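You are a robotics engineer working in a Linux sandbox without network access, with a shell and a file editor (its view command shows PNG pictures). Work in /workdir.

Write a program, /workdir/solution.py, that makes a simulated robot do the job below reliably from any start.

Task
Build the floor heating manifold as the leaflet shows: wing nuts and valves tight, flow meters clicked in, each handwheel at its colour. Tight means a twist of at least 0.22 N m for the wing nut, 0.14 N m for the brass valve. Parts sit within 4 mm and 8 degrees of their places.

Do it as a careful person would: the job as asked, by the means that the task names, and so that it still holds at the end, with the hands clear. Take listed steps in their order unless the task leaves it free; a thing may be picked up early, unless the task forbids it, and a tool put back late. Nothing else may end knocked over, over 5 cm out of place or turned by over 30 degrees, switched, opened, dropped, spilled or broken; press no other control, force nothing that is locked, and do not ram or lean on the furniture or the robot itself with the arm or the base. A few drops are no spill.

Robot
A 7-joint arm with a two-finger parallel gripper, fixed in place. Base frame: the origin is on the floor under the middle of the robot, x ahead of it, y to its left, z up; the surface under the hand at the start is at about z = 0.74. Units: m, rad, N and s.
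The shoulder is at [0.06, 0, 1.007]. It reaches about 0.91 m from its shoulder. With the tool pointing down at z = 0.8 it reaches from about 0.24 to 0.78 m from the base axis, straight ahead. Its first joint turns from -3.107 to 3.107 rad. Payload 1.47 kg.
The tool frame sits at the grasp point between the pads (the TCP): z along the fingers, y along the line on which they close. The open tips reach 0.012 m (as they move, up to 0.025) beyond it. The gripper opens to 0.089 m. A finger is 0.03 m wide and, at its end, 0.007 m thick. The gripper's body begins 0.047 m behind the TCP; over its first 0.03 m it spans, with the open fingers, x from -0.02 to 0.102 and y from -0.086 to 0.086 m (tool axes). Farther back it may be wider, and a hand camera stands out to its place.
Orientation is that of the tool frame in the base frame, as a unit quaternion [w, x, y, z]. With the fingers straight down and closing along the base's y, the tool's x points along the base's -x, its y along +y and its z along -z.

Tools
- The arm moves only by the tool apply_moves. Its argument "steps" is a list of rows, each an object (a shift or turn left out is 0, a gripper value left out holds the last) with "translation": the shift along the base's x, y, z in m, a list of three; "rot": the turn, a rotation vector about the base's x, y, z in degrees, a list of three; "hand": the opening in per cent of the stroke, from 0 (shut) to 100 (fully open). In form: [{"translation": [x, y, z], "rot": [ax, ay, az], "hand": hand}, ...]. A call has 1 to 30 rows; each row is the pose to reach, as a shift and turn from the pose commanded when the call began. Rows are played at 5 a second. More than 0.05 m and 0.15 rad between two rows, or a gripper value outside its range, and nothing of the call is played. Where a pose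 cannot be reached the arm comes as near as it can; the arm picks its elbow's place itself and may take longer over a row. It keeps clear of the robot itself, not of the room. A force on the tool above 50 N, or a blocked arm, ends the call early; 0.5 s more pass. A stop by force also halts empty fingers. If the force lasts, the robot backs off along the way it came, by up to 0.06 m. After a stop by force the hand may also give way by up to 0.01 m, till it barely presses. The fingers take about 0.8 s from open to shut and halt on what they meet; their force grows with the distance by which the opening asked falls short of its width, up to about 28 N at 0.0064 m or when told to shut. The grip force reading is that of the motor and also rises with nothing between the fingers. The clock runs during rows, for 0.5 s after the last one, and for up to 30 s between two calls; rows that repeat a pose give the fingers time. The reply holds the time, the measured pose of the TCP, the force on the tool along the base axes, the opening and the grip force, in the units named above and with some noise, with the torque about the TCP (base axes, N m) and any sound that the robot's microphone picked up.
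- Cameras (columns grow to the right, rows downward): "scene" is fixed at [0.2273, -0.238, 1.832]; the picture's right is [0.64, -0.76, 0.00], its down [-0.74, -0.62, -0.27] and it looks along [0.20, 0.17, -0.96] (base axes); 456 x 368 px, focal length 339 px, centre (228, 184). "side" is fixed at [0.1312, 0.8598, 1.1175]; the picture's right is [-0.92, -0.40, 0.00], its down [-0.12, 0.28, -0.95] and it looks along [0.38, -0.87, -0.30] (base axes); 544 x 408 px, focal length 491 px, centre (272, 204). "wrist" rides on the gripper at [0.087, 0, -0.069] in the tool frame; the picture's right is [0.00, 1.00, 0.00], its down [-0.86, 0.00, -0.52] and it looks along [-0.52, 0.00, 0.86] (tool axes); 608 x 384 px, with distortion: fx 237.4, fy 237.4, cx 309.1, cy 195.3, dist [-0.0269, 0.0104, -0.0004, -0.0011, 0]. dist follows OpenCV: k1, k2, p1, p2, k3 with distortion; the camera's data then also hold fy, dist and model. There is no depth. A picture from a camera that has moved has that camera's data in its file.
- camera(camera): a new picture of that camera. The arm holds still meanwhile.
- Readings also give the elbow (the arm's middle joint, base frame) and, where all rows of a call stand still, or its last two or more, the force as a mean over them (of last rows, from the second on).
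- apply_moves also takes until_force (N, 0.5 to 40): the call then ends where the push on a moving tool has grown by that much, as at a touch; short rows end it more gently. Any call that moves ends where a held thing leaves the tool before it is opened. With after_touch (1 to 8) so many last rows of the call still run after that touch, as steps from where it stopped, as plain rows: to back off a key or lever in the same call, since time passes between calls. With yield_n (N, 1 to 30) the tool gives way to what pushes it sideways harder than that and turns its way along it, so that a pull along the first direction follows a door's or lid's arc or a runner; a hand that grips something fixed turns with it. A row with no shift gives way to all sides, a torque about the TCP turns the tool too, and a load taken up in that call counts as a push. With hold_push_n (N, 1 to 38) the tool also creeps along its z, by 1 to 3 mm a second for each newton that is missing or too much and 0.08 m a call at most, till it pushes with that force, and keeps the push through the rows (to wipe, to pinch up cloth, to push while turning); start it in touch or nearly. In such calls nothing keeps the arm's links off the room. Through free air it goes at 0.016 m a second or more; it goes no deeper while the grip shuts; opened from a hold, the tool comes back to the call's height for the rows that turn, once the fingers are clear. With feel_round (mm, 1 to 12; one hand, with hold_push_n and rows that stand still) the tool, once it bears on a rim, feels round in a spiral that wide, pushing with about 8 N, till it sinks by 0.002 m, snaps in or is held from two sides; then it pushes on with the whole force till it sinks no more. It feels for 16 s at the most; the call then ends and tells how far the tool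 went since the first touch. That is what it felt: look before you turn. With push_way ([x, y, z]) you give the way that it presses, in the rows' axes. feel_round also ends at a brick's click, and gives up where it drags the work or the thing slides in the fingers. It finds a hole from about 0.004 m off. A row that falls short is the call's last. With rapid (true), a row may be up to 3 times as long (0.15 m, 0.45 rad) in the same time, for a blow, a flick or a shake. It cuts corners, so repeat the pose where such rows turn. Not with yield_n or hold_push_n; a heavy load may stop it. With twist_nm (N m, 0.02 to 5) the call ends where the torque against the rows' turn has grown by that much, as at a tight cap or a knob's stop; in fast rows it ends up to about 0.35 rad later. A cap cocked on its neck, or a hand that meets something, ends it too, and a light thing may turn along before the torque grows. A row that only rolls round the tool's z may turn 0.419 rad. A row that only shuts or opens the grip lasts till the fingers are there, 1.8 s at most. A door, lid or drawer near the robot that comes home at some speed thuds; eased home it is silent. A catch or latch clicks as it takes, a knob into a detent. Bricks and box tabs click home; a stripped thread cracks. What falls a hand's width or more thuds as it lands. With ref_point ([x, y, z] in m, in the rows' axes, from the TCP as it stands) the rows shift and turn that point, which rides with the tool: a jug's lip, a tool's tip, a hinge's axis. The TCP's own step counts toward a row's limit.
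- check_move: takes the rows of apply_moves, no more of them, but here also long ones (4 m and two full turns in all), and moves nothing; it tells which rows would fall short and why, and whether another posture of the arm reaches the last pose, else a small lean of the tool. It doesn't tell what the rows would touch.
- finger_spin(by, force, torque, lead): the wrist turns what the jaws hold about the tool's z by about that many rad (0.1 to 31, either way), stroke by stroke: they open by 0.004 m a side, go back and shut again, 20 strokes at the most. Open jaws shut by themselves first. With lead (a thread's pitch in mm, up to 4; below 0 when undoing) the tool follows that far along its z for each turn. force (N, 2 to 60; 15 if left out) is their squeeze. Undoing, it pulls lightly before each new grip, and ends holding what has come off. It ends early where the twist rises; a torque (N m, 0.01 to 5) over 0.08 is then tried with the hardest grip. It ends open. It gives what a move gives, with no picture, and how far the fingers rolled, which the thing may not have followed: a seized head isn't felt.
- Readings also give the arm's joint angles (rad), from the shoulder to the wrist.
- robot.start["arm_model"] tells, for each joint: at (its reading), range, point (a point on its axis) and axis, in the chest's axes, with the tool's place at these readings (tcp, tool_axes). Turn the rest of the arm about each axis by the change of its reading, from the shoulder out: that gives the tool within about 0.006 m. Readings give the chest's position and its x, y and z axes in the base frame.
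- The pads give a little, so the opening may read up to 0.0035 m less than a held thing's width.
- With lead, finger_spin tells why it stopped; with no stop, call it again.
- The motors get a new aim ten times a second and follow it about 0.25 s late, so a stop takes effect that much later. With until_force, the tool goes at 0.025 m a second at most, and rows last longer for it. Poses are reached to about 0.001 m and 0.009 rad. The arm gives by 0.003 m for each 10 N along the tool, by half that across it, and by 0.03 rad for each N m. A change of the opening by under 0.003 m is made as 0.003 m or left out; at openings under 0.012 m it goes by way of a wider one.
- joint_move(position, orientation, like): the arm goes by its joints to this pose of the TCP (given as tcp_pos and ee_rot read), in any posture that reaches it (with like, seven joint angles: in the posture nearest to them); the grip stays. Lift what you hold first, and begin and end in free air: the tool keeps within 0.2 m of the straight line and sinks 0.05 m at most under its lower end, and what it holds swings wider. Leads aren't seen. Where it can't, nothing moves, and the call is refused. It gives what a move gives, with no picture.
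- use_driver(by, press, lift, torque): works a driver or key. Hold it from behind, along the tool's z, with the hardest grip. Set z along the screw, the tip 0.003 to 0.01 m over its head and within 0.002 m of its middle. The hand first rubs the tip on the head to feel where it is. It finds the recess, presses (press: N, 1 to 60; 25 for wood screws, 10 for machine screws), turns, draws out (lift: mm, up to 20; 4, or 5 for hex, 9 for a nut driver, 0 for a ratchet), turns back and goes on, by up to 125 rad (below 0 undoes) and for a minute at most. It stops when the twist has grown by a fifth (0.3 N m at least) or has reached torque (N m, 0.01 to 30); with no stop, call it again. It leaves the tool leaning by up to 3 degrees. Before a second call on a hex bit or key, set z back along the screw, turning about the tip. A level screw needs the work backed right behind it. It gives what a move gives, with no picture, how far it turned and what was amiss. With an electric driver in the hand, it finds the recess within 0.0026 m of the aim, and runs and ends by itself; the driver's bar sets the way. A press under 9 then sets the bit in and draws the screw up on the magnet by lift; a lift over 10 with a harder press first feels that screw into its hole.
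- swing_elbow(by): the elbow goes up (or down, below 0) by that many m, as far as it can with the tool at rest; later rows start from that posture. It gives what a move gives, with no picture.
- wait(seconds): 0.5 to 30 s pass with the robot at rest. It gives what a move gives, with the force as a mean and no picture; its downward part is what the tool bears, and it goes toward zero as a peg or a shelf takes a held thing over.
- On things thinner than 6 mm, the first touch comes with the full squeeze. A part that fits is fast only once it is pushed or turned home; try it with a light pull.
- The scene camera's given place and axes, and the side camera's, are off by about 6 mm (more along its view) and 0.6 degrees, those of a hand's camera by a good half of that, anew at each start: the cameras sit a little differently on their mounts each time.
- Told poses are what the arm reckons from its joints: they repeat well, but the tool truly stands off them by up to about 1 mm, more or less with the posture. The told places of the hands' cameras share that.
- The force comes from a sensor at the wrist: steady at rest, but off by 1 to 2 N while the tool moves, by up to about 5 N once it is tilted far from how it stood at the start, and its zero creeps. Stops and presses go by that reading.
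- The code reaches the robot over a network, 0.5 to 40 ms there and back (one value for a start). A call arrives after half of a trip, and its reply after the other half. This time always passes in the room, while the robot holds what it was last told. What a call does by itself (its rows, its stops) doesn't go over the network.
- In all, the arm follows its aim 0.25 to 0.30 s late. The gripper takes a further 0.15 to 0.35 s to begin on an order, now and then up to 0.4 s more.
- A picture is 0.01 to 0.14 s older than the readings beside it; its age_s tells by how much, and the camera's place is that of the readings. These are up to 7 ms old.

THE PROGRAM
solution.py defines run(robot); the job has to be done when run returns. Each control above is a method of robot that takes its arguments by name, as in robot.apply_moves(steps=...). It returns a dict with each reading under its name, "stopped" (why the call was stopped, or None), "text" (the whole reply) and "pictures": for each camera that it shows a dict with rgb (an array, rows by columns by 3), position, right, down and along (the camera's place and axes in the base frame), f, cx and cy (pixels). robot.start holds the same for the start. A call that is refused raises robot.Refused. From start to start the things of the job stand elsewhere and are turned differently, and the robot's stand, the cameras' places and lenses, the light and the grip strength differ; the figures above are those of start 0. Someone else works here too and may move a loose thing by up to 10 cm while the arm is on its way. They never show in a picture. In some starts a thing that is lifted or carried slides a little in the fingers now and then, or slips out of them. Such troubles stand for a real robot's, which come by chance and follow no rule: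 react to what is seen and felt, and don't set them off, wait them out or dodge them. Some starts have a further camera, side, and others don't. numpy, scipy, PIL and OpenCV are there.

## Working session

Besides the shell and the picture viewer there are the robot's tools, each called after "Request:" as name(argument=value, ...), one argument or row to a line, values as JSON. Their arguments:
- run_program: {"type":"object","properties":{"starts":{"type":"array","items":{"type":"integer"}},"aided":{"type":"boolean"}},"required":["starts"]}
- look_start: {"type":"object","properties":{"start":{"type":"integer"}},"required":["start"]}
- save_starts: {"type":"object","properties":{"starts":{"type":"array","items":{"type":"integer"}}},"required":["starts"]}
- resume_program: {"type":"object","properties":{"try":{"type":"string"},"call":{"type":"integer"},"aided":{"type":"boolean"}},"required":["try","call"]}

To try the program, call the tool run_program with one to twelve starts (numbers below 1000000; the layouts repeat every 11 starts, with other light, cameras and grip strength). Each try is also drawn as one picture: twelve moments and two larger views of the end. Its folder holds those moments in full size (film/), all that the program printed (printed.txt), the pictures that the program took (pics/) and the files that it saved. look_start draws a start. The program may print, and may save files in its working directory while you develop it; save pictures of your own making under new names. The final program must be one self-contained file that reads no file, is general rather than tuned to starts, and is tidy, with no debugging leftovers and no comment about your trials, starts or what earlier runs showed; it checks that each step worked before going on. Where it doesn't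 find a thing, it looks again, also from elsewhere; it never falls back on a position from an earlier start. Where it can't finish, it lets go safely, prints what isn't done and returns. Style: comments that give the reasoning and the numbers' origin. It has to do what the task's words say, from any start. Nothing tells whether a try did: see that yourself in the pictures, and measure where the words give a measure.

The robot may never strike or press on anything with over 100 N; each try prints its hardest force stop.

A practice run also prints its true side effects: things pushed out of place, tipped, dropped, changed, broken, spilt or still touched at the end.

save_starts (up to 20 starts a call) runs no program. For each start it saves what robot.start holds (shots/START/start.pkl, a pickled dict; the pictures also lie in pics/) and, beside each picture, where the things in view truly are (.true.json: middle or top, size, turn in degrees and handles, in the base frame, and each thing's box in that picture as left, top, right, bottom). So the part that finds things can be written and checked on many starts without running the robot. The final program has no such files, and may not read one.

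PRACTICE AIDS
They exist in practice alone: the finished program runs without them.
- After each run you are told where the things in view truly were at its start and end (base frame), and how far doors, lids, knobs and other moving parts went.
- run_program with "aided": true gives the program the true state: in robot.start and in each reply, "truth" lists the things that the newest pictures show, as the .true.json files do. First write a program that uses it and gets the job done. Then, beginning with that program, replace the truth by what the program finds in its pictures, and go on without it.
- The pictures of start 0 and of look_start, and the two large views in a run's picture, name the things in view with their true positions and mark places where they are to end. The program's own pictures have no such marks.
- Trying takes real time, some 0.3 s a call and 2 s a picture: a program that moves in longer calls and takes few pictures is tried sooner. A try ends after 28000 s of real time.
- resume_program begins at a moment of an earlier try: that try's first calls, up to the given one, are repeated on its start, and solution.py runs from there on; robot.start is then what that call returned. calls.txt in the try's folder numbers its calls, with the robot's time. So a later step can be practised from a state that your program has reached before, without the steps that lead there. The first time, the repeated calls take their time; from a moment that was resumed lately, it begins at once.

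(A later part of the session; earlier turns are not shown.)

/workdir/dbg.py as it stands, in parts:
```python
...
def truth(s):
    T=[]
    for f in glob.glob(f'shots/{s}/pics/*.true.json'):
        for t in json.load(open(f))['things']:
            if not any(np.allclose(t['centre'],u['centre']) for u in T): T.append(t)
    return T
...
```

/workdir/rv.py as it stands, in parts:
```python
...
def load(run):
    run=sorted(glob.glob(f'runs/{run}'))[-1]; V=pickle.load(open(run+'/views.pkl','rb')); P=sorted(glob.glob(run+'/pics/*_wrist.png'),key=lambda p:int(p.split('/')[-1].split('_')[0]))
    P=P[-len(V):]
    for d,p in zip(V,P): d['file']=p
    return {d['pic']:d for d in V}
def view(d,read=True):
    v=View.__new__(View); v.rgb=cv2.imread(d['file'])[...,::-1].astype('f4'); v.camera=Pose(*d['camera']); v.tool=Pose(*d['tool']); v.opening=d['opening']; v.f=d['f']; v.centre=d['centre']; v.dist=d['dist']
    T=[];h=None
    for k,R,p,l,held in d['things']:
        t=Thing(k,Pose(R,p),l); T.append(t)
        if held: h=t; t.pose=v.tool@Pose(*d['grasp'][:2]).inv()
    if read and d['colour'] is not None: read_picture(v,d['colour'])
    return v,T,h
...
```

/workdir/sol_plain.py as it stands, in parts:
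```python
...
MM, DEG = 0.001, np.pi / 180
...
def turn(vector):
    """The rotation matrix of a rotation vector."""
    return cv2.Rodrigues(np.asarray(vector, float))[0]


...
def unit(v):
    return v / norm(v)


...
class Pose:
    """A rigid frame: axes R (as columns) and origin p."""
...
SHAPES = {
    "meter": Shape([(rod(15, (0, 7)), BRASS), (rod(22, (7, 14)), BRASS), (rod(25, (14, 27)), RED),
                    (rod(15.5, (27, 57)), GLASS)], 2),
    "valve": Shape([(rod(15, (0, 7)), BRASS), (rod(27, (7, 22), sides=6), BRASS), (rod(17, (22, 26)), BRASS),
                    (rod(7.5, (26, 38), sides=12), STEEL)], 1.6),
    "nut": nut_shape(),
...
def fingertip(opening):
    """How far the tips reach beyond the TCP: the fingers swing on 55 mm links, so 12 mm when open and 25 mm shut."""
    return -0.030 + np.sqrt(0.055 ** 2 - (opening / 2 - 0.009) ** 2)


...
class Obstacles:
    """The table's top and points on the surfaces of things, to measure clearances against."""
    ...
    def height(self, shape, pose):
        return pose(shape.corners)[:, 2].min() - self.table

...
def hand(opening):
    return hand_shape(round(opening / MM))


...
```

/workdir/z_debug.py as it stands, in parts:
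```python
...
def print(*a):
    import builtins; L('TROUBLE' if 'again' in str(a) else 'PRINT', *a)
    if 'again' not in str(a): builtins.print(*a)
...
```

Request:
run_program(
  starts=[125,126,131,132,133,134,135,136,137,138,139,140],
  aided=true,
)

```text
start 125: the program ran to its end; ended at 1610 s after 1002 calls; force stops 0; side effects: none; picture: runs/025_start125/film.png
truly, at the start (base frame, m): blue return bar middle [0.261, 0.505, 0.762], turned 38.0 degrees; red supply bar middle [0.185, 0.618, 0.762], turned -125.0 degrees; clamp strap middle [0.186, 0.295, 0.747], turned 53.0 degrees; clamp strap middle [0.321, 0.159, 0.747], turned -118.0 degrees; yellow handwheel middle [0.55, 0.024, 0.751], turned -50.0 degrees; green handwheel middle [0.493, 0.14, 0.751], turned 89.0 degrees; orange handwheel middle [0.58, -0.072, 0.751], turned 15.0 degrees; purple handwheel middle [0.532, 0.078, 0.751], turned -47.0 degrees; wing nut middle [0.485, 0.036, 0.748], turned 59.0 degrees; wing nut middle [0.529, -0.035, 0.748], turned 76.0 degrees; brass valve middle [0.573, 0.154, 0.751], turned 47.0 degrees; flow meter middle [0.619, 0.361, 0.752], turned 153.0 degrees; brass valve middle [0.636, 0.09, 0.751], turned -154.0 degrees; flow meter middle [0.681, 0.182, 0.777], turned -45.0 degrees; brass valve middle [0.664, 0.048, 0.751], turned 2.0 degrees; flow meter middle [0.719, 0.144, 0.777], turned -45.0 degrees
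truly, at the end (base frame, m): blue return bar middle [0.367, 0.296, 0.794], turned -45.0 degrees; red supply bar middle [0.443, 0.367, 0.794], turned -45.0 degrees; clamp strap middle [0.503, 0.241, 0.807], turned -45.0 degrees; clamp strap middle [0.326, 0.418, 0.807], turned -45.0 degrees; yellow handwheel middle [0.323, 0.347, 0.847], turned 0.0 degrees; green handwheel middle [0.358, 0.312, 0.847], turned -93.0 degrees; orange handwheel middle [0.394, 0.276, 0.847], turned 66.0 degrees; purple handwheel middle [0.429, 0.241, 0.847], turned -27.0 degrees; wing nut middle [0.502, 0.24, 0.825], turned -82.0 degrees; wing nut middle [0.325, 0.417, 0.825], turned -41.0 degrees; brass valve middle [0.323, 0.347, 0.829], turned 60.0 degrees; flow meter middle [0.469, 0.347, 0.839], turned -48.0 degrees; brass valve middle [0.429, 0.241, 0.829], turned -48.0 degrees; flow meter middle [0.399, 0.418, 0.839], turned -16.0 degrees; brass valve middle [0.394, 0.276, 0.829], turned -79.0 degrees; flow meter middle [0.434, 0.383, 0.839], turned -15.0 degrees
The manifold is complete.
end t=1610 calls 999 cpu 107

start 126: the program ran to its end; ended at 1594 s after 1013 calls; force stops 1, the hardest at 50 N; side effects: none; picture: runs/025_start126/film.png
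truly, at the start (base frame, m): blue return bar middle [0.285, 0.652, 0.762], turned 44.0 degrees; red supply bar middle [0.275, 0.801, 0.762], turned -126.0 degrees; clamp strap middle [0.221, 0.485, 0.747], turned -42.0 degrees; clamp strap middle [0.436, 0.224, 0.747], turned 39.0 degrees; yellow handwheel middle [0.586, 0.118, 0.751], turned -39.0 degrees; green handwheel middle [0.572, 0.191, 0.751], turned 149.0 degrees; orange handwheel middle [0.66, -0.01, 0.751], turned 15.0 degrees; purple handwheel middle [0.627, 0.16, 0.751], turned -150.0 degrees; wing nut middle [0.538, 0.138, 0.748], turned 34.0 degrees; wing nut middle [0.536, 0.049, 0.748], turned 88.0 degrees; brass valve middle [0.606, 0.237, 0.751], turned 44.0 degrees; flow meter middle [0.667, 0.364, 0.752], turned -175.0 degrees; brass valve middle [0.674, 0.245, 0.768], turned -45.0 degrees; flow meter middle [0.716, 0.288, 0.777], turned -45.0 degrees; brass valve middle [0.698, 0.137, 0.751], turned 51.0 degrees; flow meter middle [0.754, 0.25, 0.777], turned -45.0 degrees
truly, at the end (base frame, m): blue return bar middle [0.403, 0.401, 0.794], turned -45.0 degrees; red supply bar middle [0.476, 0.475, 0.794], turned -45.0 degrees; clamp strap middle [0.538, 0.346, 0.807], turned -44.0 degrees; clamp strap middle [0.36, 0.524, 0.807], turned 135.0 degrees; yellow handwheel middle [0.359, 0.451, 0.847], turned 4.0 degrees; green handwheel middle [0.394, 0.417, 0.847], turned 174.0 degrees; orange handwheel middle [0.43, 0.381, 0.847], turned 57.0 degrees; purple handwheel middle [0.465, 0.346, 0.847], turned -124.0 degrees; wing nut middle [0.537, 0.346, 0.825], turned 110.0 degrees; wing nut middle [0.361, 0.523, 0.825], turned -105.0 degrees; brass valve middle [0.43, 0.381, 0.829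], turned -64.0 degrees; flow meter middle [0.538, 0.42, 0.839], turned -66.0 degrees; brass valve middle [0.359, 0.451, 0.829], turned 115.0 degrees; flow meter middle [0.432, 0.526, 0.839], turned -7.0 degrees; brass valve middle [0.395, 0.416, 0.829], turned -65.0 degrees; flow meter middle [0.468, 0.49, 0.839], turned 84.0 degrees
The manifold is complete.
end t=1594 calls 1010 cpu 76

start 131: the program ran to its end; ended at 1710 s after 1115 calls; force stops 0; side effects: none; picture: runs/025_start131/film.png
truly, at the start (base frame, m): blue return bar middle [0.17, 0.548, 0.762], turned -143.0 degrees; red supply bar middle [0.061, 0.702, 0.762], turned 22.0 degrees; clamp strap middle [0.169, 0.343, 0.747], turned -153.0 degrees; clamp strap middle [0.303, 0.174, 0.747], turned 15.0 degrees; yellow handwheel middle [0.498, 0.046, 0.751], turned -119.0 degrees; green handwheel middle [0.434, 0.221, 0.751], turned -141.0 degrees; orange handwheel middle [0.591, -0.045, 0.751], turned -119.0 degrees; purple handwheel middle [0.516, 0.158, 0.751], turned -35.0 degrees; wing nut middle [0.474, 0.109, 0.748], turned -38.0 degrees; wing nut middle [0.406, 0.081, 0.748], turned -27.0 degrees; brass valve middle [0.525, 0.245, 0.768], turned -43.0 degrees; flow meter middle [0.561, 0.403, 0.752], turned -88.0 degrees; brass valve middle [0.564, 0.208, 0.768], turned -43.0 degrees; flow meter middle [0.655, 0.265, 0.752], turned 7.0 degrees; brass valve middle [0.603, 0.171, 0.768], turned -43.0 degrees; flow meter middle [0.762, 0.253, 0.752], turned 109.0 degrees
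truly, at the end (base frame, m): blue return bar middle [0.297, 0.365, 0.794], turned -45.0 degrees; red supply bar middle [0.37, 0.439, 0.794], turned -45.0 degrees; clamp strap middle [0.254, 0.488, 0.807], turned 135.0 degrees; clamp strap middle [0.432, 0.312, 0.807], turned -45.0 degrees; yellow handwheel middle [0.253, 0.416, 0.847], turned -56.0 degrees; green handwheel middle [0.288, 0.381, 0.847], turned -43.0 degrees; orange handwheel middle [0.324, 0.346, 0.847], turned -69.0 degrees; purple handwheel middle [0.359, 0.31, 0.847], turned -11.0 degrees; wing nut middle [0.431, 0.311, 0.825], turned -79.0 degrees; wing nut middle [0.255, 0.488, 0.825], turned -28.0 degrees; brass valve middle [0.359, 0.31, 0.829], turned 55.0 degrees; flow meter middle [0.327, 0.49, 0.839], turned -45.0 degrees; brass valve middle [0.253, 0.416, 0.829], turned 115.0 degrees; flow meter middle [0.362, 0.454, 0.839], turned -124.0 degrees; brass valve middle [0.288, 0.381, 0.829], turned 115.0 degrees; flow meter middle [0.433, 0.384, 0.839], turned -83.0 degrees
The manifold is complete.
end t=1710 calls 1108 cpu 90

start 132: the program ran to its end; ended at 1530 s after 963 calls; force stops 0; side effects: none; picture: runs/025_start132/film.png
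truly, at the start (base frame, m): blue return bar middle [0.506, 0.29, 0.762], turned 3.0 degrees; red supply bar middle [0.475, 0.394, 0.762], turned -7.0 degrees; clamp strap middle [0.284, 0.1, 0.747], turned -15.0 degrees; clamp strap middle [0.265, -0.299, 0.747], turned -165.0 degrees; yellow handwheel middle [0.432, -0.374, 0.751], turned -159.0 degrees; green handwheel middle [0.344, -0.171, 0.751], turned -70.0 degrees; orange handwheel middle [0.364, -0.453, 0.751], turned -133.0 degrees; purple handwheel middle [0.418, -0.239, 0.751], turned 17.0 degrees; wing nut middle [0.331, -0.078, 0.748], turned -165.0 degrees; wing nut middle [0.347, -0.299, 0.748], turned -7.0 degrees; brass valve middle [0.462, -0.194, 0.751], turned 147.0 degrees; flow meter middle [0.641, -0.147, 0.752], turned -41.0 degrees; brass valve middle [0.5, -0.257, 0.768], turned -90.0 degrees; flow meter middle [0.56, -0.257, 0.777], turned -90.0 degrees; brass valve middle [0.5, -0.311, 0.768], turned -90.0 degrees; flow meter middle [0.74, -0.225, 0.752], turned -7.0 degrees
truly, at the end (base frame, m): blue return bar middle [0.419, 0.049, 0.794], turned -90.0 degrees; red supply bar middle [0.522, 0.049, 0.794], turned -90.0 degrees; clamp strap middle [0.475, -0.085, 0.807], turned -90.0 degrees; clamp strap middle [0.476, 0.166, 0.807], turned -90.0 degrees; yellow handwheel middle [0.423, 0.117, 0.847], turned -88.0 degrees; green handwheel middle [0.424, 0.066, 0.847], turned -28.0 degrees; orange handwheel middle [0.424, 0.017, 0.847], turned -82.0 degrees; purple handwheel middle [0.424, -0.034, 0.847], turned 47.0 degrees; wing nut middle [0.475, -0.085, 0.825], turned -3.0 degrees; wing nut middle [0.475, 0.165, 0.825], turned 123.0 degrees; brass valve middle [0.424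, -0.034, 0.829], turned 61.0 degrees; flow meter middle [0.527, 0.016, 0.839], turned 101.0 degrees; brass valve middle [0.423, 0.116, 0.829], turned -19.0 degrees; flow meter middle [0.527, 0.116, 0.839], turned -38.0 degrees; brass valve middle [0.424, 0.066, 0.829], turned 12.0 degrees; flow meter middle [0.528, -0.034, 0.839], turned 106.0 degrees
The manifold is complete.
end t=1530 calls 959 cpu 60

start 133: the program ran to its end; ended at 1743 s after 1081 calls; force stops 3, the hardest at 50 N; side effects: none; picture: runs/025_start133/film.png
truly, at the start (base frame, m): blue return bar middle [0.17, 0.593, 0.762], turned 51.0 degrees; red supply bar middle [0.031, 0.766, 0.762], turned -143.0 degrees; clamp strap middle [0.125, 0.365, 0.747], turned 82.0 degrees; clamp strap middle [0.287, 0.224, 0.747], turned 27.0 degrees; yellow handwheel middle [0.447, 0.09, 0.751], turned 125.0 degrees; green handwheel middle [0.374, 0.234, 0.751], turned -154.0 degrees; orange handwheel middle [0.556, 0.116, 0.751], turned 76.0 degrees; purple handwheel middle [0.409, 0.147, 0.751], turned -20.0 degrees; wing nut middle [0.357, 0.098, 0.748], turned -109.0 degrees; wing nut middle [0.398, 0.056, 0.748], turned 141.0 degrees; brass valve middle [0.42, 0.275, 0.751], turned 103.0 degrees; flow meter middle [0.499, 0.472, 0.752], turned 4.0 degrees; brass valve middle [0.532, 0.245, 0.768], turned -45.0 degrees; flow meter middle [0.663, 0.317, 0.752], turned -12.0 degrees; brass valve middle [0.571, 0.207, 0.768], turned -45.0 degrees; flow meter middle [0.613, 0.25, 0.777], turned -45.0 degrees
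truly, at the end (base frame, m): blue return bar middle [0.262, 0.4, 0.794], turned -45.0 degrees; red supply bar middle [0.337, 0.473, 0.794], turned -45.0 degrees; clamp strap middle [0.396, 0.346, 0.807], turned 135.0 degrees; clamp strap middle [0.22, 0.523, 0.807], turned -45.0 degrees; yellow handwheel middle [0.219, 0.451, 0.847], turned -178.0 degrees; green handwheel middle [0.254, 0.416, 0.847], turned 47.0 degrees; orange handwheel middle [0.29, 0.38, 0.847], turned 131.0 degrees; purple handwheel middle [0.325, 0.344, 0.847], turned 15.0 degrees; wing nut middle [0.396, 0.346, 0.825], turned -86.0 degrees; wing nut middle [0.219, 0.523, 0.825], turned -53.0 degrees; brass valve middle [0.325, 0.344, 0.829], turned 66.0 degrees; flow meter middle [0.328, 0.488, 0.839], turned -44.0 degrees; brass valve middle [0.254, 0.415, 0.829], turned -124.0 degrees; flow meter middle [0.364, 0.453, 0.839], turned -26.0 degrees; brass valve middle [0.219, 0.451, 0.829], turned 28.0 degrees; flow meter middle [0.293, 0.524, 0.839], turned -17.0 degrees
solution.py:1713: RuntimeWarning: invalid value encountered in arccos
  if norm(np.array(t['centre']) - m) < 0.02: L('     truth in tool', _f(j.arm.pose.R.T @ (np.array(t['centre']) - m)), 'tilt', t['tilt'], 'believed %.0f' % (np.arccos((j.arm.pose @ j.bench.grasp.tool.inv()).R[2, 2]) / DEG))
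The manifold is complete.
end t=1743 calls 1078 cpu 81

start 134: the program ran to its end; ended at 1571 s after 1009 calls; force stops 0; side effects: none; picture: runs/025_start134/film.png
truly, at the start (base frame, m): blue return bar middle [0.212, 0.673, 0.762], turned 45.0 degrees; red supply bar middle [0.044, 0.735, 0.762], turned 36.0 degrees; clamp strap middle [0.173, 0.357, 0.747], turned 48.0 degrees; clamp strap middle [0.331, 0.252, 0.747], turned -154.0 degrees; yellow handwheel middle [0.573, 0.092, 0.751], turned -65.0 degrees; green handwheel middle [0.474, 0.232, 0.751], turned -43.0 degrees; orange handwheel middle [0.665, 0.063, 0.751], turned 60.0 degrees; purple handwheel middle [0.46, 0.112, 0.751], turned 22.0 degrees; wing nut middle [0.437, 0.177, 0.748], turned -156.0 degrees; wing nut middle [0.518, 0.057, 0.748], turned 55.0 degrees; brass valve middle [0.471, 0.266, 0.754], turned 93.0 degrees; flow meter middle [0.544, 0.491, 0.752], turned 106.0 degrees; brass valve middle [0.603, 0.245, 0.768], turned -45.0 degrees; flow meter middle [0.658, 0.343, 0.752], turned -46.0 degrees; brass valve middle [0.602, 0.173, 0.751], turned 28.0 degrees; flow meter middle [0.711, 0.272, 0.759], turned 44.0 degrees
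truly, at the end (base frame, m): blue return bar middle [0.332, 0.401, 0.794], turned -45.0 degrees; red supply bar middle [0.405, 0.475, 0.794], turned -45.0 degrees; clamp strap middle [0.29, 0.523, 0.807], turned -45.0 degrees; clamp strap middle [0.466, 0.347, 0.807], turned 135.0 degrees; yellow handwheel middle [0.288, 0.452, 0.847], turned -25.0 degrees; green handwheel middle [0.324, 0.417, 0.847], turned -60.0 degrees; orange handwheel middle [0.359, 0.382, 0.847], turned 101.0 degrees; purple handwheel middle [0.394, 0.346, 0.847], turned 63.0 degrees; wing nut middle [0.467, 0.346, 0.825], turned -109.0 degrees; wing nut middle [0.29, 0.523, 0.825], turned -71.0 degrees; brass valve middle [0.394, 0.346, 0.829], turned -125.0 degrees; flow meter middle [0.397, 0.49, 0.839], turned -49.0 degrees; brass valve middle [0.288, 0.452, 0.829], turned 116.0 degrees; flow meter middle [0.432, 0.455, 0.839], turned -74.0 degrees; brass valve middle [0.324, 0.417, 0.829], turned -5.0 degrees; flow meter middle [0.361, 0.526, 0.839], turned -39.0 degrees
The manifold is complete.
end t=1571 calls 1007 cpu 82

start 135: the program ran to its end; ended at 6664 s after 3679 calls; force stops 1, the hardest at 64 N; side effects: none; picture: runs/025_start135/film.png
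truly, at the start (base frame, m): blue return bar middle [0.176, 0.527, 0.762], turned 35.0 degrees; red supply bar middle [0.157, 0.682, 0.762], turned 42.0 degrees; clamp strap middle [0.191, 0.331, 0.747], turned 58.0 degrees; clamp strap middle [0.308, 0.187, 0.747], turned 75.0 degrees; yellow handwheel middle [0.618, 0.046, 0.751], turned -69.0 degrees; green handwheel middle [0.48, 0.132, 0.751], turned -33.0 degrees; orange handwheel middle [0.715, -0.011, 0.751], turned 133.0 degrees; purple handwheel middle [0.529, 0.054, 0.751], turned 16.0 degrees; wing nut middle [0.422, 0.086, 0.748], turned 147.0 degrees; wing nut middle [0.484, -0.003, 0.748], turned -179.0 degrees; brass valve middle [0.545, 0.171, 0.751], turned -142.0 degrees; flow meter middle [0.583, 0.283, 0.752], turned 162.0 degrees; brass valve middle [0.603, 0.175, 0.768], turned -45.0 degrees; flow meter middle [0.742, 0.275, 0.752], turned 150.0 degrees; brass valve middle [0.641, 0.136, 0.768], turned -45.0 degrees; flow meter middle [0.684, 0.179, 0.777], turned -45.0 degrees
truly, at the end (base frame, m): blue return bar middle [0.342, 0.319, 0.789], turned 135.0 degrees; red supply bar middle [0.405, 0.404, 0.794], turned -45.0 degrees; clamp strap middle [0.466, 0.276, 0.807], turned -45.0 degrees; clamp strap middle [0.29, 0.453, 0.807], turned 135.0 degrees; yellow handwheel middle [0.618, 0.046, 0.751], turned -69.0 degrees; green handwheel middle [0.48, 0.132, 0.751], turned -33.0 degrees; orange handwheel middle [0.715, -0.011, 0.751], turned 133.0 degrees; purple handwheel middle [0.529, 0.054, 0.751], turned 16.0 degrees; wing nut middle [0.29, 0.453, 0.825], turned 109.0 degrees; wing nut middle [0.467, 0.276, 0.825], turned -76.0 degrees; brass valve middle [0.545, 0.171,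 0.751], turned -142.0 degrees; flow meter middle [0.468, 0.349, 0.839], turned -28.0 degrees; brass valve middle [0.603, 0.175, 0.768], turned -45.0 degrees; flow meter middle [0.397, 0.419, 0.839], turned -44.0 degrees; brass valve middle [0.601, -0.049, 0.759], turned -35.0 degrees; flow meter middle [0.361, 0.455, 0.839], turned 11.0 degrees
Giving up: a valve could not be built in.
Not built in: 1 x yellow wheel, 1 x green wheel, 1 x orange wheel, 1 x purple wheel, 4 x valve.
end t=6664 calls 3678 cpu 302

start 136: the program ran to its end; ended at 1654 s after 1017 calls; force stops 0; side effects: none; picture: runs/025_start136/film.png
truly, at the start (base frame, m): blue return bar middle [0.261, 0.505, 0.762], turned 38.0 degrees; red supply bar middle [0.185, 0.618, 0.762], turned -125.0 degrees; clamp strap middle [0.186, 0.295, 0.747], turned 53.0 degrees; clamp strap middle [0.321, 0.159, 0.747], turned -118.0 degrees; yellow handwheel middle [0.55, 0.024, 0.751], turned -50.0 degrees; green handwheel middle [0.493, 0.14, 0.751], turned 89.0 degrees; orange handwheel middle [0.58, -0.072, 0.751], turned 15.0 degrees; purple handwheel middle [0.532, 0.078, 0.751], turned -47.0 degrees; wing nut middle [0.485, 0.036, 0.748], turned 59.0 degrees; wing nut middle [0.529, -0.035, 0.748], turned 76.0 degrees; brass valve middle [0.573, 0.154, 0.751], turned 47.0 degrees; flow meter middle [0.619, 0.361, 0.752], turned 153.0 degrees; brass valve middle [0.636, 0.09, 0.751], turned -154.0 degrees; flow meter middle [0.681, 0.182, 0.777], turned -45.0 degrees; brass valve middle [0.664, 0.048, 0.751], turned 2.0 degrees; flow meter middle [0.719, 0.144, 0.777], turned -45.0 degrees
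truly, at the end (base frame, m): blue return bar middle [0.367, 0.296, 0.794], turned -45.0 degrees; red supply bar middle [0.442, 0.368, 0.794], turned -45.0 degrees; clamp strap middle [0.502, 0.241, 0.807], turned -45.0 degrees; clamp strap middle [0.325, 0.418, 0.807], turned -45.0 degrees; yellow handwheel middle [0.323, 0.347, 0.847], turned 11.0 degrees; green handwheel middle [0.358, 0.311, 0.847], turned -92.0 degrees; orange handwheel middle [0.394, 0.275, 0.847], turned 61.0 degrees; purple handwheel middle [0.429, 0.241, 0.847], turned -25.0 degrees; wing nut middle [0.502, 0.24, 0.825], turned 131.0 degrees; wing nut middle [0.325, 0.417, 0.825], turned -81.0 degrees; brass valve middle [0.323, 0.346, 0.829], turned -5.0 degrees; flow meter middle [0.469, 0.348, 0.839], turned -55.0 degrees; brass valve middle [0.429, 0.241, 0.829], turned -25.0 degrees; flow meter middle [0.398, 0.419, 0.839], turned -16.0 degrees; brass valve middle [0.394, 0.276, 0.829], turned -84.0 degrees; flow meter middle [0.434, 0.383, 0.839], turned -15.0 degrees
The manifold is complete.
end t=1654 calls 1014 cpu 102

start 137: the program ran to its end; ended at 1460 s after 910 calls; force stops 0; side effects: none; picture: runs/025_start137/film.png
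truly, at the start (base frame, m): blue return bar middle [0.285, 0.652, 0.762], turned 44.0 degrees; red supply bar middle [0.275, 0.801, 0.762], turned -126.0 degrees; clamp strap middle [0.221, 0.485, 0.747], turned -42.0 degrees; clamp strap middle [0.436, 0.224, 0.747], turned 39.0 degrees; yellow handwheel middle [0.586, 0.118, 0.751], turned -39.0 degrees; green handwheel middle [0.572, 0.191, 0.751], turned 149.0 degrees; orange handwheel middle [0.66, -0.01, 0.751], turned 15.0 degrees; purple handwheel middle [0.627, 0.16, 0.751], turned -150.0 degrees; wing nut middle [0.538, 0.138, 0.748], turned 34.0 degrees; wing nut middle [0.536, 0.049, 0.748], turned 88.0 degrees; brass valve middle [0.606, 0.237, 0.751], turned 44.0 degrees; flow meter middle [0.667, 0.364, 0.752], turned -175.0 degrees; brass valve middle [0.674, 0.245, 0.768], turned -45.0 degrees; flow meter middle [0.716, 0.288, 0.777], turned -45.0 degrees; brass valve middle [0.698, 0.137, 0.751], turned 51.0 degrees; flow meter middle [0.754, 0.25, 0.777], turned -45.0 degrees
truly, at the end (base frame, m): blue return bar middle [0.403, 0.401, 0.794], turned -45.0 degrees; red supply bar middle [0.478, 0.473, 0.794], turned -45.0 degrees; clamp strap middle [0.538, 0.347, 0.807], turned -45.0 degrees; clamp strap middle [0.361, 0.524, 0.807], turned 135.0 degrees; yellow handwheel middle [0.359, 0.452, 0.847], turned 5.0 degrees; green handwheel middle [0.394, 0.417, 0.847], turned 171.0 degrees; orange handwheel middle [0.43, 0.382, 0.847], turned 65.0 degrees; purple handwheel middle [0.466, 0.346, 0.847], turned -129.0 degrees; wing nut middle [0.537, 0.346, 0.825], turned -50.0 degrees; wing nut middle [0.361, 0.523, 0.825], turned -39.0 degrees; brass valve middle [0.43, 0.381, 0.829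], turned -76.0 degrees; flow meter middle [0.54, 0.418, 0.839], turned -22.0 degrees; brass valve middle [0.359, 0.452, 0.829], turned 97.0 degrees; flow meter middle [0.434, 0.524, 0.839], turned -16.0 degrees; brass valve middle [0.395, 0.416, 0.829], turned -4.0 degrees; flow meter middle [0.469, 0.489, 0.839], turned 86.0 degrees
The manifold is complete.
end t=1460 calls 908 cpu 80

start 138: the program ran to its end; ended at 1645 s after 1005 calls; force stops 3, the hardest at 50 N; side effects: none; picture: runs/025_start138/film.png
truly, at the start (base frame, m): blue return bar middle [0.229, 0.619, 0.762], turned 44.0 degrees; red supply bar middle [0.083, 0.652, 0.762], turned 44.0 degrees; clamp strap middle [0.163, 0.371, 0.747], turned -157.0 degrees; clamp strap middle [0.338, 0.21, 0.747], turned -143.0 degrees; yellow handwheel middle [0.516, -0.012, 0.751], turned 92.0 degrees; green handwheel middle [0.438, 0.141, 0.751], turned -75.0 degrees; orange handwheel middle [0.558, 0.068, 0.751], turned -142.0 degrees; purple handwheel middle [0.532, 0.156, 0.751], turned -59.0 degrees; wing nut middle [0.333, 0.108, 0.748], turned -170.0 degrees; wing nut middle [0.464, 0.065, 0.748], turned 91.0 degrees; brass valve middle [0.497, 0.194, 0.751], turned 135.0 degrees; flow meter middle [0.555, 0.417, 0.752], turned -113.0 degrees; brass valve middle [0.603, 0.175, 0.768], turned -45.0 degrees; flow meter middle [0.646, 0.217, 0.777], turned -45.0 degrees; brass valve middle [0.602, 0.106, 0.751], turned 171.0 degrees; flow meter middle [0.646, 0.301, 0.752], turned -124.0 degrees
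truly, at the end (base frame, m): blue return bar middle [0.333, 0.33, 0.794], turned -45.0 degrees; red supply bar middle [0.406, 0.403, 0.794], turned -45.0 degrees; clamp strap middle [0.291, 0.453, 0.807], turned 135.0 degrees; clamp strap middle [0.467, 0.276, 0.807], turned -44.0 degrees; yellow handwheel middle [0.289, 0.381, 0.847], turned 152.0 degrees; green handwheel middle [0.325, 0.346, 0.847], turned 24.0 degrees; orange handwheel middle [0.36, 0.31, 0.847], turned -116.0 degrees; purple handwheel middle [0.395, 0.275, 0.847], turned -31.0 degrees; wing nut middle [0.467, 0.276, 0.825], turned -61.0 degrees; wing nut middle [0.29, 0.453, 0.825], turned -40.0 degrees; brass valve middle [0.324, 0.345, 0.829], turned -23.0 degrees; flow meter middle [0.398, 0.419, 0.839], turned -26.0 degrees; brass valve middle [0.289, 0.381, 0.829], turned 34.0 degrees; flow meter middle [0.362, 0.454, 0.839], turned 6.0 degrees; brass valve middle [0.395, 0.275, 0.829], turned -74.0 degrees; flow meter middle [0.433, 0.383, 0.839], turned -17.0 degrees
solution.py:1713: RuntimeWarning: invalid value encountered in arccos
  if norm(np.array(t['centre']) - m) < 0.02: L('     truth in tool', _f(j.arm.pose.R.T @ (np.array(t['centre']) - m)), 'tilt', t['tilt'], 'believed %.0f' % (np.arccos((j.arm.pose @ j.bench.grasp.tool.inv()).R[2, 2]) / DEG))
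The manifold is complete.
end t=1645 calls 1002 cpu 80

start 139: the program ran to its end; ended at 1708 s after 1053 calls; force stops 1, the hardest at 50 N; side effects: none; picture: runs/025_start139/film.png
truly, at the start (base frame, m): blue return bar middle [0.135, 0.572, 0.762], turned 45.0 degrees; red supply bar middle [0.056, 0.636, 0.762], turned -133.0 degrees; clamp strap middle [0.114, 0.342, 0.747], turned -144.0 degrees; clamp strap middle [0.328, 0.218, 0.747], turned -129.0 degrees; yellow handwheel middle [0.511, 0.065, 0.751], turned -164.0 degrees; green handwheel middle [0.441, 0.219, 0.751], turned -6.0 degrees; orange handwheel middle [0.564, -0.038, 0.751], turned -5.0 degrees; purple handwheel middle [0.425, 0.145, 0.751], turned 88.0 degrees; wing nut middle [0.413, 0.061, 0.748], turned -145.0 degrees; wing nut middle [0.517, 0.001, 0.748], turned -130.0 degrees; brass valve middle [0.474, 0.265, 0.752], turned -45.0 degrees; flow meter middle [0.614, 0.36, 0.752], turned -122.0 degrees; brass valve middle [0.568, 0.21, 0.768], turned -45.0 degrees; flow meter middle [0.7, 0.356, 0.752], turned -127.0 degrees; brass valve middle [0.606, 0.172, 0.768], turned -45.0 degrees; flow meter middle [0.693, 0.272, 0.752], turned -63.0 degrees
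truly, at the end (base frame, m): blue return bar middle [0.298, 0.364, 0.794], turned -45.0 degrees; red supply bar middle [0.37, 0.439, 0.794], turned -45.0 degrees; clamp strap middle [0.255, 0.488, 0.807], turned 135.0 degrees; clamp strap middle [0.431, 0.311, 0.807], turned -45.0 degrees; yellow handwheel middle [0.254, 0.415, 0.847], turned -119.0 degrees; green handwheel middle [0.29, 0.379, 0.847], turned 93.0 degrees; orange handwheel middle [0.325, 0.344, 0.847], turned 59.0 degrees; purple handwheel middle [0.361, 0.309, 0.847], turned 113.0 degrees; wing nut middle [0.255, 0.488, 0.825], turned -6.0 degrees; wing nut middle [0.431, 0.311, 0.825], turned 57.0 degrees; brass valve middle [0.36, 0.309, 0.829], turned -4.0 degrees; flow meter middle [0.397, 0.419, 0.839], turned -38.0 degrees; brass valve middle [0.29, 0.379, 0.829], turned 175.0 degrees; flow meter middle [0.362, 0.454, 0.839], turned -35.0 degrees; brass valve middle [0.254, 0.414, 0.829], turned 115.0 degrees; flow meter middle [0.432, 0.384, 0.839], turned -26.0 degrees
The manifold is complete.
end t=1708 calls 1049 cpu 68

start 140: the program ran to its end; ended at 1435 s after 893 calls; force stops 0; side effects: none; picture: runs/025_start140/film.png
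truly, at the start (base frame, m): blue return bar middle [0.167, 0.536, 0.762], turned 56.0 degrees; red supply bar middle [0.125, 0.723, 0.762], turned 54.0 degrees; clamp strap middle [0.182, 0.328, 0.747], turned -110.0 degrees; clamp strap middle [0.302, 0.2, 0.747], turned -121.0 degrees; yellow handwheel middle [0.607, 0.09, 0.751], turned 66.0 degrees; green handwheel middle [0.445, 0.169, 0.751], turned -51.0 degrees; orange handwheel middle [0.611, -0.011, 0.751], turned -11.0 degrees; purple handwheel middle [0.51, 0.083, 0.751], turned 18.0 degrees; wing nut middle [0.402, 0.134, 0.748], turned 109.0 degrees; wing nut middle [0.44, 0.041, 0.748], turned -90.0 degrees; brass valve middle [0.492, 0.223, 0.751], turned 144.0 degrees; flow meter middle [0.61, 0.312, 0.758], turned 35.0 degrees; brass valve middle [0.543, 0.165, 0.751], turned 23.0 degrees; flow meter middle [0.61, 0.252, 0.777], turned -45.0 degrees; brass valve middle [0.606, 0.172, 0.768], turned -45.0 degrees; flow meter middle [0.693, 0.286, 0.752], turned -96.0 degrees
truly, at the end (base frame, m): blue return bar middle [0.297, 0.365, 0.794], turned -45.0 degrees; red supply bar middle [0.371, 0.438, 0.794], turned -45.0 degrees; clamp strap middle [0.432, 0.311, 0.807], turned -45.0 degrees; clamp strap middle [0.255, 0.488, 0.807], turned -45.0 degrees; yellow handwheel middle [0.254, 0.417, 0.847], turned 107.0 degrees; green handwheel middle [0.289, 0.381, 0.847], turned -28.0 degrees; orange handwheel middle [0.324, 0.346, 0.847], turned 33.0 degrees; purple handwheel middle [0.36, 0.31, 0.847], turned 61.0 degrees; wing nut middle [0.255, 0.488, 0.825], turned -8.0 degrees; wing nut middle [0.431, 0.311, 0.825], turned -51.0 degrees; brass valve middle [0.324, 0.346, 0.829], turned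 -80.0 degrees; flow meter middle [0.363, 0.454, 0.839], turned -43.0 degrees; brass valve middle [0.359, 0.31, 0.829], turned 34.0 degrees; flow meter middle [0.327, 0.489, 0.839], turned -16.0 degrees; brass valve middle [0.253, 0.416, 0.829], turned 76.0 degrees; flow meter middle [0.433, 0.383, 0.839], turned -36.0 degrees
solution.py:1713: RuntimeWarning: invalid value encountered in arccos
  if norm(np.array(t['centre']) - m) < 0.02: L('     truth in tool', _f(j.arm.pose.R.T @ (np.array(t['centre']) - m)), 'tilt', t['tilt'], 'believed %.0f' % (np.arccos((j.arm.pose @ j.bench.grasp.tool.inv()).R[2, 2]) / DEG))
The manifold is complete.
end t=1434 calls 890 cpu 56
```

```bash
cd /workdir && python3 ls.py 025 | cut -c1-420; python3 ls.py 025_start135 "blue bar|^measure" | cut -c1-170 | head -20
```

```text
025_start125 b2/1 b2/1 s2/1 s2/5 n2/1 n2/1 m1/1 m1/1 m2/1 m2/1 <#525 valve: it is not in the fingers as it should be> v4/1 v2/1 v2/1 v2/1 w1/1 w2/1 w1/1 w1/1
025_start126 b2/1 b2/1 s2/1 s2/6 n2/1 n2/1 m1/1 m2/1 m3/1 m2/1 v1/1 v2/1 v2/1 v3/1 w1/1 w1/1 w1/2 w1/8
025_start131 b2/1 b2/1 s2/1 s2/1 n2/1 <#268 nut: it is not where it was> n3/1 m2/1 m2/1 m3/1 m3/1 <#629 valve: the hand was stopped on its way> v2/1 v1/1 <#766 valve: the hand was stopped on its way> v4/1 <#930 valve: it is not in the fingers as it should be> v5/1 w1/1 w1/1 w1/1 w1/1
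025_start132 b2/1 b2/1 s2/4 s2/1 n2/1 n3/2 m1/1 m2/1 m2/1 m3/1 v1/1 v1/1 v3/1 v3/2 w1/1 w1/1 w1/1 w1/1
025_start133 b2/1 b2/1 s2/5 s2/1 n2/1 n2/2 m1/1 m2/1 m3/1 m3/1 v1/2 v1/1 v2/3 v3/1 w1/1 w2/9 w1/4 w1/1
025_start134 b2/1 b2/1 s2/1 s2/1 n2/1 <#265 nut: it is not where it was> n3/1 m2/1 m2/1 m2/1 m3/1 v1/1 v2/1 <#757 valve: it is not in the fingers as it should be> v4/1 v3/1 w1/1 w1/1 w1/1 w1/1
025_start135 b2/1 <#55 blue bar: the hand was stopped on its way> <#93 blue bar: none is in reach> <131> <169> <207> <245> <283> <#333 blue bar: it is not in the fingers as it should be> <#356 blue bar: the hand was stopped on its way> <#395 blue bar: none is in reach> b5/1 s2/6 s2/1 n2/9 n2/2 m1/3 m3/1 m3/1 m3/1 <#3677 install a valve could not be built in>
025_start136 b2/1 b2/1 s2/5 s2/1 n2/1 n2/1 m1/1 m1/1 m2/1 m2/1 v3/1 v3/1 <#747 valve: it is not in the fingers as it should be> v3/1 v2/1 w1/1 w2/1 w1/1 w1/1
025_start137 b2/1 b2/1 s2/1 s2/1 n2/1 n2/1 m1/1 m2/1 m3/1 <#445 meter: it is not in the fingers as it should be> m3/1 v1/1 v2/1 v2/1 v3/1 w1/1 w1/1 w1/1 w1/1
025_start138 <#28 red bar: it is not where it was> b3/1 b2/1 s2/1 s3/1 n2/1 n2/1 m1/1 m2/1 m2/1 m3/1 v1/2 v3/3 v3/3 v3/2 w1/1 w1/3 w1/1 w1/1
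025_start139 b2/1 b2/1 s2/1 s2/1 n2/1 n2/12 m2/1 m2/1 m2/1 m3/1 v1/1 <#680 valve: it is not in the fingers as it should be> v2/1 v3/1 v3/1 w1/1 w1/3 w1/1 w1/1
025_start140 b2/1 b2/1 s2/1 s2/1 n2/1 n2/1 m1/1 m2/1 m2/1 m2/1 v1/1 v2/1 v2/1 <#686 valve: it is not where it was> v4/2 w1/1 w1/1 w1/1 w1/1
135: 24 update missing {}; red bar [-380.6 69.0 22.5] tilt 0 0.74; blue bar [-257.7 -27.1 22.5] tilt 0 0.80; strap [75.4 -175.3 7.0] tilt 0 1.15; strap [-109.
135: 44 best blue bar [-257.7 -27.1 22.5] tilt 0 cost 0.1 w 34.0 open 48.0 build (0.0s)
135: 49 confirm blue bar [-257.7 -27.0 22.5] tilt 0 True score 0.80 seen 0.82 (0.2s)
135: 49 best blue bar [-257.7 -27.0 22.5] tilt 0 cost 0.1 w 34.0 open 48.0 build (0.0s)
135: 55 TROUBLE blue bar: the hand was stopped on its way
135: 63 update missing {blue bar: 1}; strap [75.4 -175.3 7.0] tilt 0 1.15; strap [-109.2 -155.5 7.0] tilt 0 1.04; meter [347.3 85.2 37.5] tilt 0 0.78; meter [
135: 73 update missing {blue bar: 1}; strap [75.8 -175.1 7.0] tilt 0 1.15; strap [-109.2 -155.7 7.0] tilt 0 1.04; meter [347.3 84.7 37.5] tilt 0 0.78; meter [
135: 83 update missing {blue bar: 1}; strap [75.3 -175.3 7.0] tilt 0 1.15; strap [-109.2 -155.7 7.0] tilt 0 1.04; meter [347.2 84.8 37.5] tilt 0 0.78; meter [
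135: 93 update missing {blue bar: 1}; strap [75.3 -175.4 7.0] tilt 0 1.15; strap [-109.2 -155.7 7.0] tilt 0 1.04; meter [347.5 84.9 37.5] tilt 0 0.78; meter [
135: 93 TROUBLE blue bar: none is in reach
135: 101 update missing {blue bar: 1}; strap [74.1 -175.3 7.0] tilt 0 1.15; strap [-109.2 -155.7 7.0] tilt 0 1.04; meter [346.6 84.8 37.5] tilt 0 0.78; meter [
135: 111 update missing {blue bar: 1}; strap [75.0 -175.0 7.0] tilt 0 1.15; strap [-109.5 -155.6 7.0] tilt 0 1.04; meter [347.4 85.0 37.5] tilt 0 0.78; meter [
135: 121 update missing {blue bar: 1}; strap [74.6 -175.2 7.0] tilt 0 1.15; strap [-109.9 -155.7 7.0] tilt 0 1.04; meter [347.5 85.0 37.5] tilt 0 0.78; meter [
135: 131 update missing {blue bar: 1}; strap [75.1 -175.2 7.0] tilt 0 1.15; strap [-109.8 -155.9 7.0] tilt 0 1.04; meter [347.8 85.0 37.5] tilt 0 0.78; meter [
135: 131 TROUBLE blue bar: none is in reach
135: 139 update missing {blue bar: 1}; strap [74.9 -176.1 7.0] tilt 0 1.15; strap [-109.8 -155.9 7.0] tilt 0 1.04; meter [346.6 85.2 37.5] tilt 0 0.78; meter [
135: 149 update missing {blue bar: 1}; strap [75.3 -175.1 7.0] tilt 0 1.15; strap [-109.1 -155.4 7.0] tilt 0 1.04; meter [347.3 85.2 37.5] tilt 0 0.78; meter [
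135: 159 update missing {blue bar: 1}; strap [74.9 -175.2 7.0] tilt 0 1.15; strap [-109.8 -155.8 7.0] tilt 0 1.04; meter [347.4 85.0 37.5] tilt 0 0.78; meter [
135: 169 update missing {blue bar: 1}; strap [74.9 -175.0 7.0] tilt 0 1.15; strap [-109.8 -155.8 7.0] tilt 0 1.04; meter [347.1 84.8 37.5] tilt 0 0.78; meter [
135: 169 TROUBLE blue bar: none is in reach
```

```bash
cd /workdir && python3 ls.py 025_start135 49 58 all; python3 ls.py 025_start135 "^(best|confirm|grasp_is|install|measure|resting)" | sed -n 8,34p | cut -c1-130; python3 - <<'EOF'
import pickle
T=pickle.load(open('runs/025_start135/truth.pkl','rb')); last=None
for pic,t in T[:140]:
    for x in (t['things'] if isinstance(t,dict) else t):
        if 'blue' in x['name']:
            s=([round(c,3) for c in x['centre']],x.get('yaw',x.get('turn')),x['tilt'])
            if s!=last: print(pic,s)
            last=s
print(x.keys())
EOF
```

```text
#49 pic 16 confirm
confirm blue bar [-257.7 -27.0 22.5] tilt 0 True score 0.80 seen 0.82 (0.2s)
best blue bar [-257.7 -27.0 22.5] tilt 0 cost 0.1 w 34.0 open 48.0 build (0.0s)
#50 t92 reach<pick<advance [-261.7 -18.9 70.3] q7 0.75 F [0.2 0.3 -0.1] Tz 0.00 o 48.7
#51 t94 reach<pick<advance {force: 6} [-261.6 -18.2 41.5] q7 0.75 F [0.2 -0.2 -0.2] Tz 0.00 o 48.7
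#52 t96 fingers<pick<advance [-261.2 -18.2 41.6] q7 0.76 F [0.9 -1.5 0.8] Tz 0.15 o 33.9
#53 pic 17 grasp_is_off
truth in tool [0.4 -0.6 -1.4] tilt 0 believed 0
grasp_is_off False 0.16 (0.2s)
#54 t97 pick<advance [-261.7 -17.3 65.7] q7 0.75 F [-0.2 0.1 -6.0] Tz 0.00 o 33.9
#55 t99 reach<travel [-261.3 -18.5 169.0] [1.3 0.3 0.1 1.8 -0.0 1.0 0.7] F [0.3 -0.4 -0.7] Tz 0.00 o 0.0 STOP stopped in row 5: the held thing left th
TROUBLE blue bar: the hand was stopped on its way
#56 t100 let_go [-262.0 -18.7 199.6] q7 0.75 F [-0.1 0.0 -0.3] Tz 0.00 o 0.0
#57 t102 fingers<search [-261.4 -18.6 199.5] q7 0.75 F [0.3 -0.1 -0.1] Tz 0.00 o 88.8
#58 t104 swing<travel<gaze [-241.7 -51.2 196.0] q7 -0.02 F [0.0 0.0 -0.6] Tz 0.00 o 88.8
135: 49 confirm blue bar [-257.7 -27.0 22.5] tilt 0 True score 0.80 seen 0.82 (0.2s)
135: 49 best blue bar [-257.7 -27.0 22.5] tilt 0 cost 0.1 w 34.0 open 48.0 build (0.0s)
135: 53 grasp_is_off False 0.16 (0.2s)
135: 93 best None (0.0s)
135: 93 best None (0.0s)
135: 131 best None (0.0s)
135: 131 best None (0.0s)
135: 169 best None (0.0s)
135: 169 best None (0.0s)
135: 207 best None (0.0s)
135: 207 best None (0.0s)
135: 245 best None (0.0s)
135: 245 best None (0.0s)
135: 283 best None (0.0s)
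135: 283 best None (0.0s)
135: 321 best blue bar [-237.7 -29.7 26.4] tilt 6 cost 0.5 w 34.0 open 48.0 build (0.0s)
135: 325 confirm blue bar [-230.4 -30.5 26.4] tilt 6 True score 0.52 seen 0.80 (0.2s)
135: 325 best blue bar [-230.4 -30.5 26.4] tilt 6 cost 0.5 w 34.0 open 48.0 build (0.0s)
135: 341 best blue bar [-245.0 -27.4 22.5] tilt 0 cost 0.1 w 34.0 open 48.0 build (0.0s)
135: 345 confirm blue bar [-245.0 -27.8 22.5] tilt 0 True score 0.82 seen 0.82 (0.2s)
135: 345 best blue bar [-245.0 -27.8 22.5] tilt 0 cost 0.1 w 34.0 open 48.0 build (0.0s)
135: 352 grasp_is_off False 0.16 (0.2s)
135: 395 best None (0.0s)
135: 395 best None (0.0s)
135: 433 best blue bar [10.6 -127.8 37.1] tilt 2 cost 0.3 w 34.0 open 48.0 build (0.0s)
135: 436 confirm blue bar [10.1 -125.5 37.1] tilt 2 True score 0.56 seen 0.82 (0.2s)
135: 436 best blue bar [10.1 -125.5 37.1] tilt 2 cost 0.3 w 34.0 open 48.0 build (0.0s)
1 ([0.176, 0.527, 0.762], 35.0, 0)
17 ([0.176, 0.528, 0.763], 35.0, 0)
18 ([0.19, 0.511, 0.763], 35.0, 29)
dict_keys(['name', 'centre', 'size', 'yaw', 'tilt', 'foot_top_z'])
```

```bash
cd /workdir && python3 ls.py 025_start135 325 357 all | cut -c1-140 | grep -v "^update" | head -40; python3 - <<'EOF'
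import pickle
T=pickle.load(open('runs/025_start135/truth.pkl','rb')); last=None
for pic,t in T:
    for x in (t['things'] if isinstance(t,dict) else t):
        if 'blue' in x['name']:
            s=([round(c,3) for c in x['centre']],x.get('yaw',x.get('turn')),x['tilt'])
            if s!=last: print(pic,s)
            last=s
EOF
grep -h "TROUBLE.*\(bar\|strap\):" runs/0[12]*/log.txt | sort | uniq -c
```

```text
#325 pic 144 confirm
confirm blue bar [-230.4 -30.5 26.4] tilt 6 True score 0.52 seen 0.80 (0.2s)
best blue bar [-230.4 -30.5 26.4] tilt 6 cost 0.5 w 34.0 open 48.0 build (0.0s)
#326 t546 reach<pick<advance [-228.5 -23.0 76.1] q7 0.61 F [0.1 0.0 -0.2] Tz 0.00 o 47.6
#327 t547 reach<pick<advance [-230.6 -23.0 75.0] q7 0.61 F [-0.2 -0.1 0.0] Tz 0.00 o 47.6
#328 t548 reach<pick<advance [-229.4 -21.8 75.2] q7 0.61 F [0.1 -0.1 -0.2] Tz 0.00 o 47.6
#329 t550 reach<pick<advance {force: 6} [-232.3 -22.4 46.1] q7 0.60 F [-0.9 0.3 1.2] Tz -0.01 o 47.6
#330 t551 fingers<pick<advance [-233.7 -22.0 48.4] q7 0.59 F [-2.5 0.6 4.4] Tz 0.01 o 38.9
#331 t552 pick<advance {force: 3} [-234.0 -21.9 49.2] q7 0.59 F [-1.0 0.1 1.4] Tz 0.03 o 38.1 STOP
#332 t554 fingers<release<pick [-233.9 -22.4 48.0] q7 0.59 F [-0.7 0.7 -0.5] Tz 0.00 o 47.6
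#333 t556 reach<release<pick [-229.2 -22.2 98.1] q7 0.60 F [0.3 -0.3 -0.2] Tz 0.00 o 47.6
TROUBLE blue bar: it is not in the fingers as it should be
#334 t557 let_go [-225.6 -22.9 127.9] q7 0.60 F [-0.1 -0.1 -0.4] Tz 0.00 o 47.6
#335 t559 fingers<search [-225.8 -22.9 128.0] q7 0.60 F [0.0 -0.1 -0.2] Tz 0.00 o 88.8
#336 t560 swing<travel<gaze [-206.7 -56.8 196.3] q7 -0.02 F [-0.2 -0.2 -0.4] Tz -0.01 o 88.8
#337 pic 145 gaze
#338 t563 swing<travel<gaze [-252.5 -27.0 178.7] q7 -1.33 F [0.1 -0.5 -0.5] Tz -0.01 o 88.8
#339 pic 146 gaze
#340 t566 swing<travel<gaze [-208.1 -2.6 178.0] q7 1.35 F [0.1 -0.3 -0.1] Tz 0.01 o 88.8
#341 pic 147 gaze
best blue bar [-245.0 -27.4 22.5] tilt 0 cost 0.1 w 34.0 open 48.0 build (0.0s)
#342 t570 fingers<pick<advance [-208.0 -2.5 178.0] q7 1.35 F [0.1 0.0 -0.5] Tz 0.00 o 47.9
#343 t572 swing<travel<pick [-249.7 -18.8 109.7] q7 0.73 F [0.7 -0.2 0.1] Tz 0.01 o 47.9
#344 t572 reach<travel<pick [-248.2 -18.4 96.8] q7 0.73 F [0.1 0.0 -0.1] Tz 0.01 o 47.9
#345 pic 148 confirm
confirm blue bar [-245.0 -27.8 22.5] tilt 0 True score 0.82 seen 0.82 (0.2s)
best blue bar [-245.0 -27.8 22.5] tilt 0 cost 0.1 w 34.0 open 48.0 build (0.0s)
#346 t574 reach<pick<advance [-248.2 -19.6 70.1] q7 0.73 F [0.0 -0.1 -0.4] Tz 0.01 o 47.9
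#347 t575 reach<pick<advance [-249.3 -18.5 71.2] q7 0.73 F [0.1 -0.2 0.0] Tz 0.01 o 47.9
#348 t577 reach<pick<advance {force: 6} [-248.3 -18.0 40.3] q7 0.73 F [0.0 0.0 -0.3] Tz 0.01 o 47.9
#349 t578 reach<pick<advance {force: 6} [-249.7 -19.4 41.3] q7 0.74 F [0.3 -0.2 -0.4] Tz 0.01 o 47.9
#350 t579 reach<pick<advance {force: 6} [-248.5 -19.3 41.3] q7 0.73 F [0.3 0.0 -0.3] Tz 0.01 o 47.9
#351 t580 fingers<pick<advance [-248.5 -19.3 41.4] q7 0.73 F [0.7 -0.2 0.2] Tz 0.12 o 33.9
#352 pic 149 grasp_is_off
truth in tool [-0.2 -0.2 -1.4] tilt 0 believed 1
grasp_is_off False 0.16 (0.2s)
#353 t582 pick<advance [-248.7 -19.0 66.1] q7 0.73 F [0.0 0.0 -5.9] Tz 0.01 o 33.9
#354 t583 reach<travel [-248.2 -18.8 170.2] q7 0.73 F [-0.3 0.0 -6.1] Tz 0.01 o 33.9
#355 t585 swing<travel [0.1 -51.3 172.0] q7 1.65 F [1.0 0.7 -0.2] Tz -0.01 o 33.9
#356 t586 reach<travel [-0.1 -51.3 158.1] [1.0 -0.0 -0.2 2.3 -0.0 0.9 1.6] F [0.2 -0.1 -0.2] Tz 0.00 o 0.0 STOP stopped in row 1: the held t
1 ([0.176, 0.527, 0.762], 35.0, 0)
17 ([0.176, 0.528, 0.763], 35.0, 0)
18 ([0.19, 0.511, 0.763], 35.0, 29)
145 ([0.185, 0.518, 0.762], 35.0, 0)
149 ([0.184, 0.518, 0.763], 35.0, 0)
150 ([0.287, 0.281, 0.773], -46.0, 166)
187 ([0.286, 0.28, 0.773], -46.0, 170)
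188 ([0.342, 0.319, 0.79], 135.0, 180)
194 ([0.342, 0.319, 0.789], 135.0, 180)
      4 TROUBLE blue bar: it is not in the fingers as it should be; looking again
      7 TROUBLE blue bar: none is in reach; looking again
      2 TROUBLE blue bar: the hand was stopped on its way; looking again
     16 TROUBLE blue bar: there is no room to put it down; looking again
      2 TROUBLE red bar: it is not where it was; looking again
     16 TROUBLE red bar: there is no room to put it down; looking again
      2 TROUBLE strap: it is not in the fingers as it should be; looking again
      1 TROUBLE strap: it is not where it was; looking again
     28 TROUBLE strap: none is in reach; looking again
      1 TROUBLE strap: the hand was stopped on its way; looking again
     27 TROUBLE strap: there is no room to put it down; looking again
```

```bash
cd /workdir && cat > /tmp/x3.py <<'EOF'
from rv import *
D=load('025_start135'); ims=[]
for n in (18,19,150,151,152,144):
    v,T,h=view(D[n],False); ims.append(cv2.putText(np.ascontiguousarray(v.rgb[...,::-1].astype('u1')),str(n),(5,20),0,0.7,(0,0,255),2))
cv2.imwrite('v/a.png',np.vstack([np.hstack(ims[i:i+2]) for i in (0,2,4)]))
S=SHAPES['blue bar']; P=S.corners[:,1:]*1000; H=ConvexHull(P); V=P[H.vertices]
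for a,b in zip(V,np.roll(V,-1,0)):
    t=unit(b-a); n=np.array([t[1],-t[0]])
    if a@t<0<b@t: print('roll %.0f h %.1f margins %.1f %.1f'%(np.degrees(np.arctan2(-n[0],-n[1])),a@n,-a@t,b@t))
for name,a,mid,w,depths in (('Y',0,(0,0,0),34,(3,0,-3,-6,-9)),('Z',90,(25,0,4.25),42.5,(3.5,0,-3)),('D',45,(0,0,0),47,(3.5,2))):
  for d in depths:
    o=[]
    for lean in range(0,70,5):
        R=turn(X*lean*DEG)@np.diag([-1.,1,-1]); tool=Pose(R,Z*0.022-R@(0,0,fingertip(w*MM)-d*MM))
        if min(Obstacles(0).height(hand((w+p)*MM),tool) for p in (0,9))>1.2*MM: o.append(lean)
    print(name,d,max(o))
EOF
OMP_NUM_THREADS=1 python3 /tmp/x3.py
```

```text
roll -180 h 25.5 margins 12.0 12.0
roll 139 h 27.1 margins 7.9 20.1
roll 90 h 33.0 margins 7.0 7.0
roll 0 h 19.5 margins 11.3 11.3
roll -72 h 21.4 margins 10.9 6.9
roll -108 h 21.4 margins 6.9 10.9
Y 3 40
Y 0 45
Y -3 50
Y -6 55
Y -9 55
Z 3.5 35
Z 0 40
Z -3 45
D 3.5 30
D 2 35
```

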